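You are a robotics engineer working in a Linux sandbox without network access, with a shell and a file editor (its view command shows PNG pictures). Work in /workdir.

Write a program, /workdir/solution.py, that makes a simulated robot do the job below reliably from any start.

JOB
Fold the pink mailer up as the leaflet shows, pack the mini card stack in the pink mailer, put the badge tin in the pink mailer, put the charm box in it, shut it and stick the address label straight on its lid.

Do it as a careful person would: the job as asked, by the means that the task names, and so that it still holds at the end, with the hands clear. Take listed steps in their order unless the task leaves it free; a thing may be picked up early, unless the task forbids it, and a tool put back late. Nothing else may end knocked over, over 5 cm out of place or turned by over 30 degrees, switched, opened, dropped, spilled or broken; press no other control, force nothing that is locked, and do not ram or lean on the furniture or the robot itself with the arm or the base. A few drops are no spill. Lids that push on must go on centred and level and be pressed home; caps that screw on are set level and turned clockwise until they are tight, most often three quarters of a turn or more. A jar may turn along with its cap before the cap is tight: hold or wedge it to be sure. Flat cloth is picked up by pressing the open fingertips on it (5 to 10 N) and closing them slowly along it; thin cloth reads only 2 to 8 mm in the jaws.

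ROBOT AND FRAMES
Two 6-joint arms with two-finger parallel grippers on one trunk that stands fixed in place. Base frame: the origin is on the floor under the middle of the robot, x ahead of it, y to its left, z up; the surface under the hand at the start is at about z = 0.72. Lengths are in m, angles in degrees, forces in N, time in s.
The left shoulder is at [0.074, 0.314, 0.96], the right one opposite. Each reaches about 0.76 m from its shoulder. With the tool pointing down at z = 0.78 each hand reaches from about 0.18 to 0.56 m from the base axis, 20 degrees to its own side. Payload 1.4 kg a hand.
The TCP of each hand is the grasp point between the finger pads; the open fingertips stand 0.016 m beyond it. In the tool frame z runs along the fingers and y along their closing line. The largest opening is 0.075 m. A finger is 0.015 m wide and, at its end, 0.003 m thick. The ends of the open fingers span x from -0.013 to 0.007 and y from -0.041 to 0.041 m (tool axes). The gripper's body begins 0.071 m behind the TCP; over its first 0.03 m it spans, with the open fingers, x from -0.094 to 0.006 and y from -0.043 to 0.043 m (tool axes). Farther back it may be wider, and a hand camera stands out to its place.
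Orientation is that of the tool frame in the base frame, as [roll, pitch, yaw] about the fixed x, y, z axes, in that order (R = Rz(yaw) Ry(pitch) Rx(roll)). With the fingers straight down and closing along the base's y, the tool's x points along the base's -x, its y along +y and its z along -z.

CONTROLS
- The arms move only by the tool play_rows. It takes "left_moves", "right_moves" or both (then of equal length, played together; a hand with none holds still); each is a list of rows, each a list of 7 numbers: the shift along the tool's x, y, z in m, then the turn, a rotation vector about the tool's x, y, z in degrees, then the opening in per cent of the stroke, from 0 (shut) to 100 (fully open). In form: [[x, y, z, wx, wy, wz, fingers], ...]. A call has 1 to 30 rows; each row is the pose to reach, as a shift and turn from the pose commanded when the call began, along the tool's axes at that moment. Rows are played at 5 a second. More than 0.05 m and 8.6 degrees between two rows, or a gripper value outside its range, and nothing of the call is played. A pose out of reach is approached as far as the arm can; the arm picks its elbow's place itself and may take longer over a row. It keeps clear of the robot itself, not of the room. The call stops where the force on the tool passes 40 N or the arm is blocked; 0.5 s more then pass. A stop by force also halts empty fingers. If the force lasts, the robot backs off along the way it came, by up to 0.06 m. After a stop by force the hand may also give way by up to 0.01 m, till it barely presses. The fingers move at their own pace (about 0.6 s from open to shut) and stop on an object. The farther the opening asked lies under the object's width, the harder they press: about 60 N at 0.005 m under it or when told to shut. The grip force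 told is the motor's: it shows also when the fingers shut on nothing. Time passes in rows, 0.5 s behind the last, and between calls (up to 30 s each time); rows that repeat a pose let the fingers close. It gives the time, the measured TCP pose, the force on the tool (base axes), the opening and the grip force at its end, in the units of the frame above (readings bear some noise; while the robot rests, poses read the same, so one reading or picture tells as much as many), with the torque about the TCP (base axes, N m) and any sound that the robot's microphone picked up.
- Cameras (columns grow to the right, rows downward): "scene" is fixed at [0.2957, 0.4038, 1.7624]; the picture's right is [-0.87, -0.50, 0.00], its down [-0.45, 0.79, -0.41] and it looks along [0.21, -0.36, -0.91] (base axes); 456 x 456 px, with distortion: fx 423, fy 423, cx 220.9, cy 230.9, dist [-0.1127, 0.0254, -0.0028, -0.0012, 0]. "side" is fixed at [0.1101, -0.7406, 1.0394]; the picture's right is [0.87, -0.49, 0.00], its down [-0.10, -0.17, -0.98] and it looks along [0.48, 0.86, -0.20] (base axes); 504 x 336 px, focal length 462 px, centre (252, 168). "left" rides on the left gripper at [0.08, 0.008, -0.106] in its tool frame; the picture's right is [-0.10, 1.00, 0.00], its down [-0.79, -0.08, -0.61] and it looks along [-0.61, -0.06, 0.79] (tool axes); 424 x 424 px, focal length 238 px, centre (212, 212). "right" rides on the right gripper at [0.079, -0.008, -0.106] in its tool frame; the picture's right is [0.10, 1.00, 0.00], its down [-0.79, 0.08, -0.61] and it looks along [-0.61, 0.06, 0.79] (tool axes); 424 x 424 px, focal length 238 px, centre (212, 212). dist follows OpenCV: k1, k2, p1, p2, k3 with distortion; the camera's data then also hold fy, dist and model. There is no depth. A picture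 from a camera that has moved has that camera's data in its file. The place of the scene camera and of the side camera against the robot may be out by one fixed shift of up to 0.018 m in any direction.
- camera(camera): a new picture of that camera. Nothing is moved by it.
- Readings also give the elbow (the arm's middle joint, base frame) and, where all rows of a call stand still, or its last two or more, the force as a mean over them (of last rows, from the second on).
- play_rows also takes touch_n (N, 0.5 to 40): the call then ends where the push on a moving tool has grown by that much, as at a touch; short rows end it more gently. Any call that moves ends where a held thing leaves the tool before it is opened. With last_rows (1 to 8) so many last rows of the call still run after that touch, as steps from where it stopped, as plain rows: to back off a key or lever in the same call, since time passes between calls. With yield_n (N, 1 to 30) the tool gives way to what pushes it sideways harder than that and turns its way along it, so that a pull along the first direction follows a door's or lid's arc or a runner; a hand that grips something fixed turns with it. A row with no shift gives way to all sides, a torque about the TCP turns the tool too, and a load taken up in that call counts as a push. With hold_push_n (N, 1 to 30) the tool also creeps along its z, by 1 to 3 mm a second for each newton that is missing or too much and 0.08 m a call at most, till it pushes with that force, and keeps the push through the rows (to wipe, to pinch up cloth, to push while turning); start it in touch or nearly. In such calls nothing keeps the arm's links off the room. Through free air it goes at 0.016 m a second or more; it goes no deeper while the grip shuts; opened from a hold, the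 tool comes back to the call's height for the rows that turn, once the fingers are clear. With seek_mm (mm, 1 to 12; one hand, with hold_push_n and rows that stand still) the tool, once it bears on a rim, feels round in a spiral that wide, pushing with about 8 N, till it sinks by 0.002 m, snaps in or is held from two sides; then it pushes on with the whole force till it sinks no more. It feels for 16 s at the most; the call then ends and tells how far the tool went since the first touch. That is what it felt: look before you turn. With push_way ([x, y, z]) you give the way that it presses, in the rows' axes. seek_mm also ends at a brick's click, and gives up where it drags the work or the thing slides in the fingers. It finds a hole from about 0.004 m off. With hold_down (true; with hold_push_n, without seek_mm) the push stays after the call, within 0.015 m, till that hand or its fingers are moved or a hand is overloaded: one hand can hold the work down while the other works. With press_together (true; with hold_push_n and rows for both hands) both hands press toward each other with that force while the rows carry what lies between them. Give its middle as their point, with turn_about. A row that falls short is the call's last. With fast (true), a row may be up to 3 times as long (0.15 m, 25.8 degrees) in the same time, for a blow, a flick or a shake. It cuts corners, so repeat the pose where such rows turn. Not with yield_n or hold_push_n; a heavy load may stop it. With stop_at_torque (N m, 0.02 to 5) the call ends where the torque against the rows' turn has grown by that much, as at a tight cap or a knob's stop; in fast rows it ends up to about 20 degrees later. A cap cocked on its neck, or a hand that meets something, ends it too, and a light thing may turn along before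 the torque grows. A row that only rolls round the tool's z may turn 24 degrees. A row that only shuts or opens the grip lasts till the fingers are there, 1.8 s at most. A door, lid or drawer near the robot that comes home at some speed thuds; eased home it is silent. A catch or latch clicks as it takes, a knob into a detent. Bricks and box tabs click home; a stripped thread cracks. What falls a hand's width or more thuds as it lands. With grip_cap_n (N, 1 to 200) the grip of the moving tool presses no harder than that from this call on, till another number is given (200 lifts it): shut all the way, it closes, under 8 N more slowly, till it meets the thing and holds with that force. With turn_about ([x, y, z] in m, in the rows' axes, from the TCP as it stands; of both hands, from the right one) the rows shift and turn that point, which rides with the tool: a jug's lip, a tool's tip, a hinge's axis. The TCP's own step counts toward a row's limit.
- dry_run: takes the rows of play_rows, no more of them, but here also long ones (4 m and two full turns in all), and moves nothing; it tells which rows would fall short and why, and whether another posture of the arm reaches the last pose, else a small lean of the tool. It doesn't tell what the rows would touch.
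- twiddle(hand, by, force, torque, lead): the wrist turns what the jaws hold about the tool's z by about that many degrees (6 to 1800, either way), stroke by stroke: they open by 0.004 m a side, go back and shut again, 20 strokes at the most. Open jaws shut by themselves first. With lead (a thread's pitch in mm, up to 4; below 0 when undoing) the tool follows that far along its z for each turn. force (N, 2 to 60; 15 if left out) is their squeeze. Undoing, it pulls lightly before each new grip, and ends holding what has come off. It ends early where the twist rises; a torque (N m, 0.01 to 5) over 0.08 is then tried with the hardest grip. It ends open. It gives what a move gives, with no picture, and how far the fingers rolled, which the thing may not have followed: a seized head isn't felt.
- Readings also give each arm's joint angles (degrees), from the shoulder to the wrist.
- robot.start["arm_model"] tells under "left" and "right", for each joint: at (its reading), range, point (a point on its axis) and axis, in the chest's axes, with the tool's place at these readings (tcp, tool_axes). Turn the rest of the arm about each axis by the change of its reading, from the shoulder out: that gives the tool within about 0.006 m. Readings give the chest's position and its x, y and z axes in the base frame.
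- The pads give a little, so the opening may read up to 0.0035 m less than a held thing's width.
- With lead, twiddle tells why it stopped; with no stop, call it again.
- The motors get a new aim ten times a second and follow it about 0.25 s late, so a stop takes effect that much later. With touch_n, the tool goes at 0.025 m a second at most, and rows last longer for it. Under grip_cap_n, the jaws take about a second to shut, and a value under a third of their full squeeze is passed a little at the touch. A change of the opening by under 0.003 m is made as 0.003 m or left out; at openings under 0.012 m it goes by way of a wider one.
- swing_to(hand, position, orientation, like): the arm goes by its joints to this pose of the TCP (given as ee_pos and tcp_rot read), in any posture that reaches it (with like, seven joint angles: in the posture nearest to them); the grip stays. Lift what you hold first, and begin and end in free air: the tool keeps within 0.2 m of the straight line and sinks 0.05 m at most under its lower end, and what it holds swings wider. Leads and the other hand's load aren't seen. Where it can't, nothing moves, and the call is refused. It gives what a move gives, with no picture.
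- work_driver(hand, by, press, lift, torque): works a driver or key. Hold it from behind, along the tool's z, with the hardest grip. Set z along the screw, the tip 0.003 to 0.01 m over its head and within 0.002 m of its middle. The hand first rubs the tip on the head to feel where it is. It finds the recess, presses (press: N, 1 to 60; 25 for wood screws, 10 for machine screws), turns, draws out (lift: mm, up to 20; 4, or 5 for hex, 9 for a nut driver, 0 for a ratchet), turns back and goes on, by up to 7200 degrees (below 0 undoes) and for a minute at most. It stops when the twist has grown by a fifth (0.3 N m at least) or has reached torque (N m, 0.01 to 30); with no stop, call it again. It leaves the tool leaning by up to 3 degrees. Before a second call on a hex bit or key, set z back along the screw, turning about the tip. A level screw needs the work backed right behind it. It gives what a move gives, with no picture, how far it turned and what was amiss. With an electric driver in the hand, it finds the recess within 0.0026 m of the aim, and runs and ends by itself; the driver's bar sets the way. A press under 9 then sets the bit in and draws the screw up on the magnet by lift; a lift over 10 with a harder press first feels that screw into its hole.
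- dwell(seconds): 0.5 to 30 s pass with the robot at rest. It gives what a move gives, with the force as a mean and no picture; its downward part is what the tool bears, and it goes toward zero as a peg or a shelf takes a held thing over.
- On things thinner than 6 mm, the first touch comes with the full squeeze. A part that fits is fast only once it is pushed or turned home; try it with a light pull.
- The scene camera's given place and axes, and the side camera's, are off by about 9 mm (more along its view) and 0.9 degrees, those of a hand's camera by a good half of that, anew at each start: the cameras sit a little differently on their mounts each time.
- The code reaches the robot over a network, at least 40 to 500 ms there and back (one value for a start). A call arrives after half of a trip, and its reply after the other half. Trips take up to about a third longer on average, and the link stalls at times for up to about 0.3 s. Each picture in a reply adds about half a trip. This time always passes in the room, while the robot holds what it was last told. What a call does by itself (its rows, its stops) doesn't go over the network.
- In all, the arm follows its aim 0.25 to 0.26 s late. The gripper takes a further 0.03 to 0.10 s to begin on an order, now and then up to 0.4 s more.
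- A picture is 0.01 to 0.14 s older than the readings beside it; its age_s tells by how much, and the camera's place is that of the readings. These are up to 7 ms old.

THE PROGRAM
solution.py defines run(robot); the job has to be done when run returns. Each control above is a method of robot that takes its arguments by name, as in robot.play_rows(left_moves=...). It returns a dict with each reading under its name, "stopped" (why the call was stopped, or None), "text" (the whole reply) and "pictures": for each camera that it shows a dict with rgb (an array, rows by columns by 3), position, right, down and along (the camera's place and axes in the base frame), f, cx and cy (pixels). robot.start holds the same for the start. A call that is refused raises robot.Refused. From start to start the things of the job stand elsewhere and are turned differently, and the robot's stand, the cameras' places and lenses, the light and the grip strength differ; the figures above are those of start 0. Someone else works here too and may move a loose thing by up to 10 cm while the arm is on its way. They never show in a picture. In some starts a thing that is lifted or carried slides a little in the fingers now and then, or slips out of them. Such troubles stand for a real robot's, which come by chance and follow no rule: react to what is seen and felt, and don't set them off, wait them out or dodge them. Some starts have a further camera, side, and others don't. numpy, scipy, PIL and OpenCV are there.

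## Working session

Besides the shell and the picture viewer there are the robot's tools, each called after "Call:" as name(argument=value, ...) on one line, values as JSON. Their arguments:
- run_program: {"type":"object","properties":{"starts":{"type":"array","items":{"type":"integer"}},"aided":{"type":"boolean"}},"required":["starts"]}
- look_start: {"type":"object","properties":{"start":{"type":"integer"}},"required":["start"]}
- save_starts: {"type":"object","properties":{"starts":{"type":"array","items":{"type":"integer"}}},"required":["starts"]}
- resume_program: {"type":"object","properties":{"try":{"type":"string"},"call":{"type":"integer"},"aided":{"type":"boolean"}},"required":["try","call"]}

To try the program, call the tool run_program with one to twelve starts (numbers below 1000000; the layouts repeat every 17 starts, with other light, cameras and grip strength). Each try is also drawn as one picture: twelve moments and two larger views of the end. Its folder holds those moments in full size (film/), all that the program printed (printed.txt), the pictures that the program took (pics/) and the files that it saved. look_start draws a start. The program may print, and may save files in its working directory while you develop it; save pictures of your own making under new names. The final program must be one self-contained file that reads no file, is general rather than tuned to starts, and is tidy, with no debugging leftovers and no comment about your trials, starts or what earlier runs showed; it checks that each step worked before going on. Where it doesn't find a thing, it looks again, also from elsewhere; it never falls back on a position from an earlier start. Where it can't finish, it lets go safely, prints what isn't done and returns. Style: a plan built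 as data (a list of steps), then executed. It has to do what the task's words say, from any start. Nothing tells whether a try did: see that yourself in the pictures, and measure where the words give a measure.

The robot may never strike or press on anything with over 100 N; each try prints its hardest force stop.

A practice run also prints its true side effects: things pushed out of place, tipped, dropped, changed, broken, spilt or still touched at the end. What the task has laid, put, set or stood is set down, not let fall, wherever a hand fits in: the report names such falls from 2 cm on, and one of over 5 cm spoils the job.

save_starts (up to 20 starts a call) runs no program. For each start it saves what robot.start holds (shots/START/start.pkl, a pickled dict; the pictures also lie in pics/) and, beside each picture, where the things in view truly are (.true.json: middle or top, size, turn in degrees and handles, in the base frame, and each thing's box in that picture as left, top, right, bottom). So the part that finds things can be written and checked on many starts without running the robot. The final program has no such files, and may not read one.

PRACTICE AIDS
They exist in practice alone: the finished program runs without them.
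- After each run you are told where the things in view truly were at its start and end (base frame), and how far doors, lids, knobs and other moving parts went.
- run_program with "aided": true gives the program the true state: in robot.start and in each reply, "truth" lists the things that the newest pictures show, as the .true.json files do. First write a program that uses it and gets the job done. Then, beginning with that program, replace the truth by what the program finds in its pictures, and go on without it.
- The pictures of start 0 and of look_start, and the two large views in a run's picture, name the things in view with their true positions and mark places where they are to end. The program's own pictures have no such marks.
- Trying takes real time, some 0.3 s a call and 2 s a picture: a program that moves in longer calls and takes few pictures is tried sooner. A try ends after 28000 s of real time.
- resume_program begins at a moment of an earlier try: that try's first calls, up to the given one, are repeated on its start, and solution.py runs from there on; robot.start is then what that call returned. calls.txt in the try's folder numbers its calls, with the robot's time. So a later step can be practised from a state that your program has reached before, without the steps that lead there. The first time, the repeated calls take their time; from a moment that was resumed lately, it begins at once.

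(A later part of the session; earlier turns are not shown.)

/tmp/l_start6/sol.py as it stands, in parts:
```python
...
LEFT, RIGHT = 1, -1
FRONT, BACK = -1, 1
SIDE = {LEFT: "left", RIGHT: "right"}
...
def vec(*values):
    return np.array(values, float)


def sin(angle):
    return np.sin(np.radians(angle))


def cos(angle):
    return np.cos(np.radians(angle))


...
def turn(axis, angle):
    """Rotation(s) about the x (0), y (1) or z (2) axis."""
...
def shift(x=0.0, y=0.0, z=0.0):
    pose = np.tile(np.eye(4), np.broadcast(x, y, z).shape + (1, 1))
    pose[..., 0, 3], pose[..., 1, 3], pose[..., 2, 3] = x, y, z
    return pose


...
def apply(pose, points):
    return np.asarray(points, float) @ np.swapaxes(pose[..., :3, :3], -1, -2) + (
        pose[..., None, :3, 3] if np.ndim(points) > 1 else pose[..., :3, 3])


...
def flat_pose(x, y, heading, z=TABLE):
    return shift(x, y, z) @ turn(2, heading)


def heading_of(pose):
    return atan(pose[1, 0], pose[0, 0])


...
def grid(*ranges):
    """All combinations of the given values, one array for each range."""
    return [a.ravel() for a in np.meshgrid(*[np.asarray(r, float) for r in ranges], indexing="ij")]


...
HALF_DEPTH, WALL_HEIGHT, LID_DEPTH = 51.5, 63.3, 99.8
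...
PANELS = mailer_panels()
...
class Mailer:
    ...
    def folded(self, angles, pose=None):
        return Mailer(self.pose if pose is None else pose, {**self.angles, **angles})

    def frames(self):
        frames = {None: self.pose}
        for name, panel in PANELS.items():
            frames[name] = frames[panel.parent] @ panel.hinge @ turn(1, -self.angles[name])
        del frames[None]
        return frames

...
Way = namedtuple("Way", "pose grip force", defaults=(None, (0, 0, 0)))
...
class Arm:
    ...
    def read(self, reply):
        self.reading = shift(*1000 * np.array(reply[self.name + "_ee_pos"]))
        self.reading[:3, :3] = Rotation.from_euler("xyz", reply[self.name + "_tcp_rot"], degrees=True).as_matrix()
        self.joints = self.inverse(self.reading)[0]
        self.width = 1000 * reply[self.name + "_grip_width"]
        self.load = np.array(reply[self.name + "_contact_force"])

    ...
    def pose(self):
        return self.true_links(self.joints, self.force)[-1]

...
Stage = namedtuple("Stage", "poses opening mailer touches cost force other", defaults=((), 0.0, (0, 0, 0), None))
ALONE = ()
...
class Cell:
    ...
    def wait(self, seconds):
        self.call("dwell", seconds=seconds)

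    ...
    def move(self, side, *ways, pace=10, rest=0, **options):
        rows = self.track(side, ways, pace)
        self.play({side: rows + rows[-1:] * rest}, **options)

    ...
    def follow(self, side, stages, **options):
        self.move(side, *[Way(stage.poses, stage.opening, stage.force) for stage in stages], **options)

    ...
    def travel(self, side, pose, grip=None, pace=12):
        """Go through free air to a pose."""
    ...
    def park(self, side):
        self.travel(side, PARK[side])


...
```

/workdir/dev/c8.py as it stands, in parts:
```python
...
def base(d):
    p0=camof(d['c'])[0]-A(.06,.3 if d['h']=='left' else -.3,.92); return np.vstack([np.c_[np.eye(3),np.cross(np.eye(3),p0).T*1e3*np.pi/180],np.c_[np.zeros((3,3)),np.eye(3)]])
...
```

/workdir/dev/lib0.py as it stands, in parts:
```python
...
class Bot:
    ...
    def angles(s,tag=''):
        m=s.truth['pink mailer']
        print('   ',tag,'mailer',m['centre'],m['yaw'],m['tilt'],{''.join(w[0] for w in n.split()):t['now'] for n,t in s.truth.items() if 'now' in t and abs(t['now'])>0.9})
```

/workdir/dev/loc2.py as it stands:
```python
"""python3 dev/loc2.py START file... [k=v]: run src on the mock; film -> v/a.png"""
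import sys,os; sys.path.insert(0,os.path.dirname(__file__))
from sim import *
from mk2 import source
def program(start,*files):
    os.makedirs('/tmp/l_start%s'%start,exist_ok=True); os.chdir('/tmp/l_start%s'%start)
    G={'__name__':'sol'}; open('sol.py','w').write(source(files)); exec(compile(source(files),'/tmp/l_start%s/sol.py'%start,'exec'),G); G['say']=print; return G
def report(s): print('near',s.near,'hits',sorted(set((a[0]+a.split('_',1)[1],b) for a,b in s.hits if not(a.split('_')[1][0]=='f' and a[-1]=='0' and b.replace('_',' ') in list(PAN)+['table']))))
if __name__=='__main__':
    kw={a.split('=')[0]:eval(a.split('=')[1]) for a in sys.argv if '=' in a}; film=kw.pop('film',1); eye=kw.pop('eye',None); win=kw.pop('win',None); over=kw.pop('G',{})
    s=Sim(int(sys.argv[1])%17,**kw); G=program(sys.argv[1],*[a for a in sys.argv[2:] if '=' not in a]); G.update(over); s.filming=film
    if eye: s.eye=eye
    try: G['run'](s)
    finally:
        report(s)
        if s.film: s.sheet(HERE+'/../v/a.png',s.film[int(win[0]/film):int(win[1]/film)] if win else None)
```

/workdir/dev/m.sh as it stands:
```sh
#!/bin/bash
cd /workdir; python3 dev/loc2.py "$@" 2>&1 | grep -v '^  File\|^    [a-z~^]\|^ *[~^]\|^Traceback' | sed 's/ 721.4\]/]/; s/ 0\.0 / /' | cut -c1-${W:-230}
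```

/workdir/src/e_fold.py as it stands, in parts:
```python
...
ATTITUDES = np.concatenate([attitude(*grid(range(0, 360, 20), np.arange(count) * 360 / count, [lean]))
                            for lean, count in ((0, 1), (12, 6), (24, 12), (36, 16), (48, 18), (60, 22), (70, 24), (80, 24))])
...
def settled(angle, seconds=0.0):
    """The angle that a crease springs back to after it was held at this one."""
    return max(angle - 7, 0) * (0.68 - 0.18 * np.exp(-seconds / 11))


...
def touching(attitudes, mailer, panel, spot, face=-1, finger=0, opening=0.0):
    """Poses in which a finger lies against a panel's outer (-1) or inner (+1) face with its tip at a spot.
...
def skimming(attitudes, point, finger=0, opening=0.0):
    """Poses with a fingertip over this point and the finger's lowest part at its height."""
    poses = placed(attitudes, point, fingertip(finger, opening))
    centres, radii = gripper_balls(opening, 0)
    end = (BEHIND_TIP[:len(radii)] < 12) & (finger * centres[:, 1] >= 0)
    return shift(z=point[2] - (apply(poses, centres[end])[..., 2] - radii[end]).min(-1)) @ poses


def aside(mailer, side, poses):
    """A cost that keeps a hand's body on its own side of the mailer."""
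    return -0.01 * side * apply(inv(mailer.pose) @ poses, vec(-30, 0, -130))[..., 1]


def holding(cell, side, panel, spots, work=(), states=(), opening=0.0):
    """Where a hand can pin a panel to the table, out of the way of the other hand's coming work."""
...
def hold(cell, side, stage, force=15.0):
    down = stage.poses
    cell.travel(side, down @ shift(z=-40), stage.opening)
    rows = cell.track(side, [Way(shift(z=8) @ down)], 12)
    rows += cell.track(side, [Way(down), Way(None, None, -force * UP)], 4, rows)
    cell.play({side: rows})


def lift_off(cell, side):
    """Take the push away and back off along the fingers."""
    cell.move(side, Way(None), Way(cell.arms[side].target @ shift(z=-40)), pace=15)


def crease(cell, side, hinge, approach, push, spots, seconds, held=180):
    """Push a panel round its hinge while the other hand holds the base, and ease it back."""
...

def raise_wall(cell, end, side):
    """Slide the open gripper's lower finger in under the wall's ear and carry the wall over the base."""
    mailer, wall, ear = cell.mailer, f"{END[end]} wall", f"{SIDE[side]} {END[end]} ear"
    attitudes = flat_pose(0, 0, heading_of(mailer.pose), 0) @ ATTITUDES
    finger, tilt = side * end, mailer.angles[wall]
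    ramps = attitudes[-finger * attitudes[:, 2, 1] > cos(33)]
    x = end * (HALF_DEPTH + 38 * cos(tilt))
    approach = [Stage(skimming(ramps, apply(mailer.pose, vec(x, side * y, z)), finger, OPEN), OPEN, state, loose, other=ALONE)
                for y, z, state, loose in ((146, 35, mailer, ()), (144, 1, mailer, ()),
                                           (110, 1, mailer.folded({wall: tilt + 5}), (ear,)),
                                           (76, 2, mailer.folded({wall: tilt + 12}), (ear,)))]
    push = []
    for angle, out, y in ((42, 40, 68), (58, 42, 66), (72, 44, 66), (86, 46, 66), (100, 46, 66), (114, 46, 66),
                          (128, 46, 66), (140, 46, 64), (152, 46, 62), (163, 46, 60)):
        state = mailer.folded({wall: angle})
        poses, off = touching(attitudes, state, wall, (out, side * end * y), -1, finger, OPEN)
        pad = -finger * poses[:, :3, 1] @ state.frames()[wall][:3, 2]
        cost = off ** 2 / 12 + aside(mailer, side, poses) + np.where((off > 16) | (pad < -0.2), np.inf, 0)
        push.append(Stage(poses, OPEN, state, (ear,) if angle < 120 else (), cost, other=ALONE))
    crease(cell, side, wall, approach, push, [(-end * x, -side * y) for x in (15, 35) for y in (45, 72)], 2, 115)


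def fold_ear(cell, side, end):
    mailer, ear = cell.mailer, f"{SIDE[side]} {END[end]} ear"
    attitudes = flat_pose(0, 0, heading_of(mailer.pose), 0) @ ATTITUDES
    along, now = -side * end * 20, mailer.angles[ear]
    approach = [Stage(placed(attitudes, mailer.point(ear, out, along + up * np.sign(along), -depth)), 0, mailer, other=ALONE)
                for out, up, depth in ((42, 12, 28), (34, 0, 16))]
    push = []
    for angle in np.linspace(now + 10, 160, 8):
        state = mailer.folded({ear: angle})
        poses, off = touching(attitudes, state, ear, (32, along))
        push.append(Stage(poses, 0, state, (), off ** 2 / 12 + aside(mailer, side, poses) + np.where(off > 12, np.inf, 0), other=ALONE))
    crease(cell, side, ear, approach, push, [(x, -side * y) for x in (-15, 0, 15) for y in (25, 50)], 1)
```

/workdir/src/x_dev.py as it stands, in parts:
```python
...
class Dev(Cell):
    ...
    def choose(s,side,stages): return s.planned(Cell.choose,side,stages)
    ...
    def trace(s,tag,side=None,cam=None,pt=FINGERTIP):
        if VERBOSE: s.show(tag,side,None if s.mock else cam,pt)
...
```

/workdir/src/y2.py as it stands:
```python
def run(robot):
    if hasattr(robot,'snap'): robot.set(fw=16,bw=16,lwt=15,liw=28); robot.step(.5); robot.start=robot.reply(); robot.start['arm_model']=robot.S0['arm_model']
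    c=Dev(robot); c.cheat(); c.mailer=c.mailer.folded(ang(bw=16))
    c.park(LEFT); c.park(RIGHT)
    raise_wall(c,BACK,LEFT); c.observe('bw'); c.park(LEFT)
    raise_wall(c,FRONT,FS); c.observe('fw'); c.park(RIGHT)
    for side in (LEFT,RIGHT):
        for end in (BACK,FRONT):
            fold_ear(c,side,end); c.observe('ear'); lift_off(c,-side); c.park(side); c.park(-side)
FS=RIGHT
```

View /workdir/v/a.png

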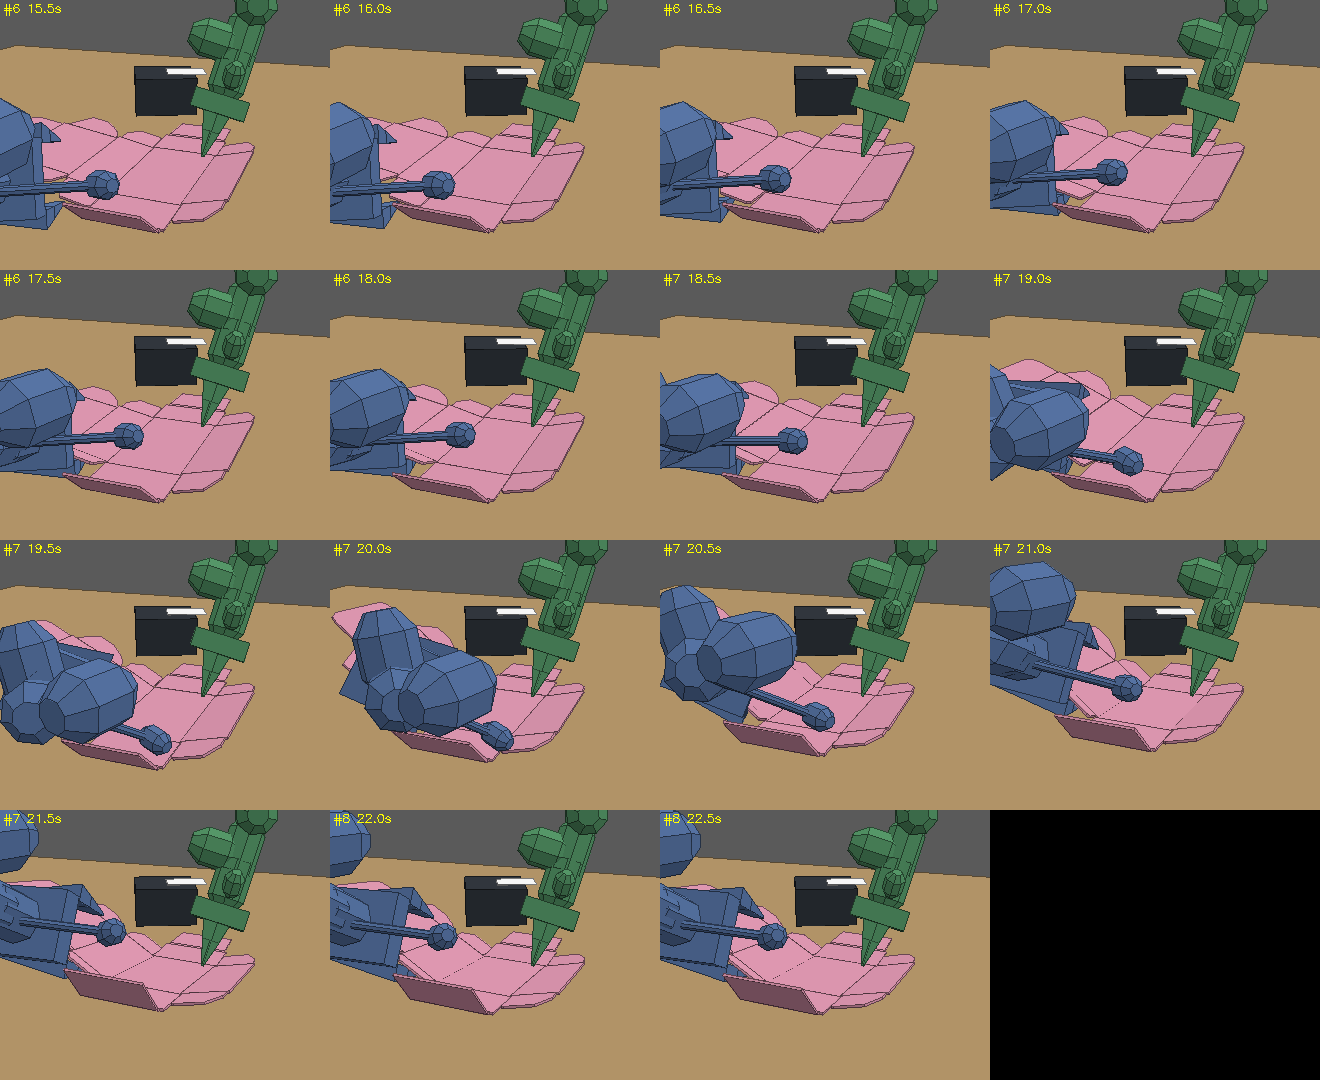

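```bash
cd /workdir
python3 - <<'E'
s=open('src/e_fold.py').read()
i=s.index('def raise_wall'); j=s.index('def fold_ear')
s=s[:i]+'''def gripping(frame, out, along, tilt, flip):
    """Poses that grip a panel at a spot, from its free edge, turned by `tilt` in its plane."""
    return frame @ shift(out, along) @ turn(2, tilt) @ turn(1, -90) @ turn(2, 90 * flip)


def raise_back_wall(cell, side=LEFT):
    """Take the lid by a wing and turn it over like a page, till the back wall's crease holds."""
    mailer, wall, wing = cell.mailer, "back wall", f"{SIDE[side]} lid wing"
    tilt, flip, first, middle, last = grid(range(-30, 41, 10), (1, -1), (22, 30), (0, 10, 20, 30), (-3, 5, 13))

    def stage(angle, opening=0.0, away=(0, 0, 0)):
        state = mailer.folded({wall: angle, "lid": 0})
        bend = first + (middle - first) * np.interp(angle, (20, 90), (0, 1)) + (last - middle) * np.interp(angle, (90, 140), (0, 1))
        poses = gripping(state.frames()["lid"] @ PANELS[wing].hinge @ turn(1, -bend), 40, -side * 56, side * tilt, flip)
        return Stage(shift(*mailer.pose[:3, :3] @ away) @ poses, opening, state, (wing,), bend / 30, other=ALONE)

    start = mailer.angles[wall]
    stages = [stage(start, 60, (0, side * 28, 25)), stage(start, 60, (0, side * 28, 0)), stage(start, 60)]
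    stages += [stage(angle) for angle in (start, 30, 45, 60, 74, 88, 102, 115, 128, 141)]
    work = cell.choose(side, stages)
    hold(cell, -side, holding(cell, -side, "base", [(-x, -side * y) for x in (15, 35) for y in (45, 72)], work[:-2]))
    cell.travel(side, work[0].poses, 60)
    cell.follow(side, work[1:3])
    cell.move(side, Way(None, 0), rest=2)
    cell.trace("grip", side, SIDE[side])
    cell.follow(side, work[4:-2], pace=14)
    cell.mailer = work[-3].mailer
    cell.trace("held", side, "scene")
    lift_off(cell, -side)
    cell.park(-side)
    cell.follow(side, work[-2:], pace=14)
    cell.wait(11)
    cell.trace("far", side, "scene")
    cell.follow(side, work[-2:-6:-1], pace=14)
    cell.move(side, Way(None, 40), Way(cell.arms[side].target @ shift(z=-50)), pace=15)
    cell.mailer = mailer.folded({wall: settled(141, 13)})


def raise_front_wall(cell, side=RIGHT):
    """Get the fingertips under the front wall's edge and carry it over the base."""
    mailer, wall = cell.mailer, "front wall"
    attitudes = flat_pose(0, 0, heading_of(mailer.pose), 0) @ ATTITUDES
    tilt, y = mailer.angles[wall], side * 50
    edge = -HALF_DEPTH - 62.5 * cos(tilt)
    ramps = attitudes[attitudes[:, :3, 2] @ mailer.pose[:3, 0] > sin(30)]
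    approach = [Stage(skimming(ramps, apply(mailer.pose, vec(edge + x, y, z))), 0, state, other=ALONE)
                for x, z, state in ((-18, 35, mailer), (-14, 1, mailer), (6, 1, mailer.folded({wall: tilt + 10})))]
    push = []
    for angle, out in ((tilt + 14, 53), (48, 50), (64, 47), (80, 45), (98, 45), (114, 45), (130, 45), (146, 45), (162, 45)):
        state = mailer.folded({wall: angle})
        poses, off = touching(attitudes, state, wall, (out, -y))
        push.append(Stage(poses, 0, state, (), off ** 2 / 12 + aside(mailer, side, poses) + np.where(off > 16, np.inf, 0), other=ALONE))
    crease(cell, side, wall, approach, push, [(x, -side * y) for x in (0, 15, 30) for y in (45, 72)], 2, 115)


'''+s[j:]
open('src/e_fold.py','w').write(s)
s=open('src/y2.py').read()
s=s.replace("raise_wall(c,BACK,LEFT)","raise_back_wall(c,BS)").replace("raise_wall(c,FRONT,FS)","raise_front_wall(c,FS)")+"BS=LEFT\n"
open('src/y2.py','w').write(s)
E
time dev/m.sh 6 x_dev.py y2.py film=2 "eye=(-190,25,.8)" "G={'VERBOSE':2}" "pose=(.38,-.05,0)"
```

```text
   NO WAY left
     0 reach 132 free 84 {}
     1 reach 132 free 60 {}
     2 reach 132 free 60 {}
     3 reach 132 free 60 {}
     4 reach 132 free 63 {}
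     5 reach 132 free 93 {}
     6 reach 111 free 90 {}
     7 reach 93 free 81 {}
     8 reach 78 free 78 {}
     9 reach 72 free 70 {}
     10 reach 58 free 56 {}
     11 reach 48 free 28 {}
     12 reach 24 free 0 {'mailer': -92}
near {'d': 0.1, 'who': ('left_cap1', 'beam'), 'call': 1} hits []
sol.Trouble: no clear way for the left hand
real	0m0.902s
user	0m0.977s
sys	0m0.072s
```

```bash
cd /workdir && ls -la src dev
```

```text
dev:
total 116320
drwxr-xr-x 2 agent agent     4096 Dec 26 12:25 .
drwxr-xr-x 9 agent agent     4096 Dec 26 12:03 ..
-rw-r--r-- 1 agent agent     1447 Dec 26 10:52 arm.py
-rw-r--r-- 1 agent agent     3515 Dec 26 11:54 c1.py
-rw-r--r-- 1 agent agent     1060 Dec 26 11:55 c2.py
-rw-r--r-- 1 agent agent     1061 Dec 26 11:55 c3.py
-rw-r--r-- 1 agent agent     4225 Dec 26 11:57 c4.py
-rw-r--r-- 1 agent agent     2555 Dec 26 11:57 c5.py
-rw-r--r-- 1 agent agent     1152 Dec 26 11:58 c6.py
-rw-r--r-- 1 agent agent      456 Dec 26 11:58 c7.py
-rw-r--r-- 1 agent agent     2032 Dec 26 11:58 c8.py
-rw-r--r-- 1 agent agent 59201989 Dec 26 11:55 cal.pkl
-rw-r--r-- 1 agent agent 59693773 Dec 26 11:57 cal2.pkl
-rw-r--r-- 1 agent agent     1076 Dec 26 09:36 e1.py
-rw-r--r-- 1 agent agent     2676 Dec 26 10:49 e10.py
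-rw-r--r-- 1 agent agent     1448 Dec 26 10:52 e11.py
-rw-r--r-- 1 agent agent     2565 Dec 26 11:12 e12.py
-rw-r--r-- 1 agent agent     1824 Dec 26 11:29 e13.py
-rw-r--r-- 1 agent agent     1899 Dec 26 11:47 e14.py
-rw-r--r-- 1 agent agent      925 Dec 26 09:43 e2.py
-rw-r--r-- 1 agent agent      760 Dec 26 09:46 e3.py
-rw-r--r-- 1 agent agent     1007 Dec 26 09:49 e4.py
-rw-r--r-- 1 agent agent     1781 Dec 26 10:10 e5.py
-rw-r--r-- 1 agent agent     2484 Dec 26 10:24 e6.py
-rw-r--r-- 1 agent agent      979 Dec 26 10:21 e7.py
-rw-r--r-- 1 agent agent     2625 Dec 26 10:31 e8.py
-rw-r--r-- 1 agent agent     2283 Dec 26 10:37 e9.py
-rw-r--r-- 1 agent agent     1783 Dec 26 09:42 kin.py
-rw-r--r-- 1 agent agent     3948 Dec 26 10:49 lib0.py
-rw-r--r-- 1 agent agent      953 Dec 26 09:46 lib1.py
-rw-r--r-- 1 agent agent     2138 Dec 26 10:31 lib2.py
-rw-r--r-- 1 agent agent      292 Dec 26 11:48 lib3.py
-rw-r--r-- 1 agent agent      784 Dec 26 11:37 loc.py
-rw-r--r-- 1 agent agent     1164 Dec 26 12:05 loc2.py
-rwxr-xr-x 1 agent agent      165 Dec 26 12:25 m.sh
-rw-r--r-- 1 agent agent      162 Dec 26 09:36 mk.py
-rw-r--r-- 1 agent agent      296 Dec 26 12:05 mk2.py
-rw-r--r-- 1 agent agent    21047 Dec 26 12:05 sim.py
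-rw-r--r-- 1 agent agent      393 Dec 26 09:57 t1.py
-rw-r--r-- 1 agent agent      877 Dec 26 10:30 t2.py
-rw-r--r-- 1 agent agent     1522 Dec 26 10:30 t3.py
-rw-r--r-- 1 agent agent     1052 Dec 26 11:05 t4.py
-rw-r--r-- 1 agent agent     1501 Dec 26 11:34 t5.py
-rw-r--r-- 1 agent agent     1266 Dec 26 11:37 t6.py
-rw-r--r-- 1 agent agent     1529 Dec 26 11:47 t7.py
-rw-r--r-- 1 agent agent      674 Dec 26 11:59 t8.py
-rw-r--r-- 1 agent agent      900 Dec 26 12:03 t9.py
-rw-r--r-- 1 agent agent     1256 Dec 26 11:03 top.py

src:
total 64
drwxr-xr-x 2 agent agent  4096 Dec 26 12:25 .
drwxr-xr-x 9 agent agent  4096 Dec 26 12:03 ..
-rw-r--r-- 1 agent agent  6745 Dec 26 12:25 a_geom.py
-rw-r--r-- 1 agent agent  7474 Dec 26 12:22 b_arm.py
-rw-r--r-- 1 agent agent 11557 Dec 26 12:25 c_cell.py
-rw-r--r-- 1 agent agent  8962 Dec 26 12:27 e_fold.py
-rw-r--r-- 1 agent agent  4310 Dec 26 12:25 x_dev.py
-rw-r--r-- 1 agent agent  3777 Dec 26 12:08 y1.py
-rw-r--r-- 1 agent agent   567 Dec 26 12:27 y2.py
```

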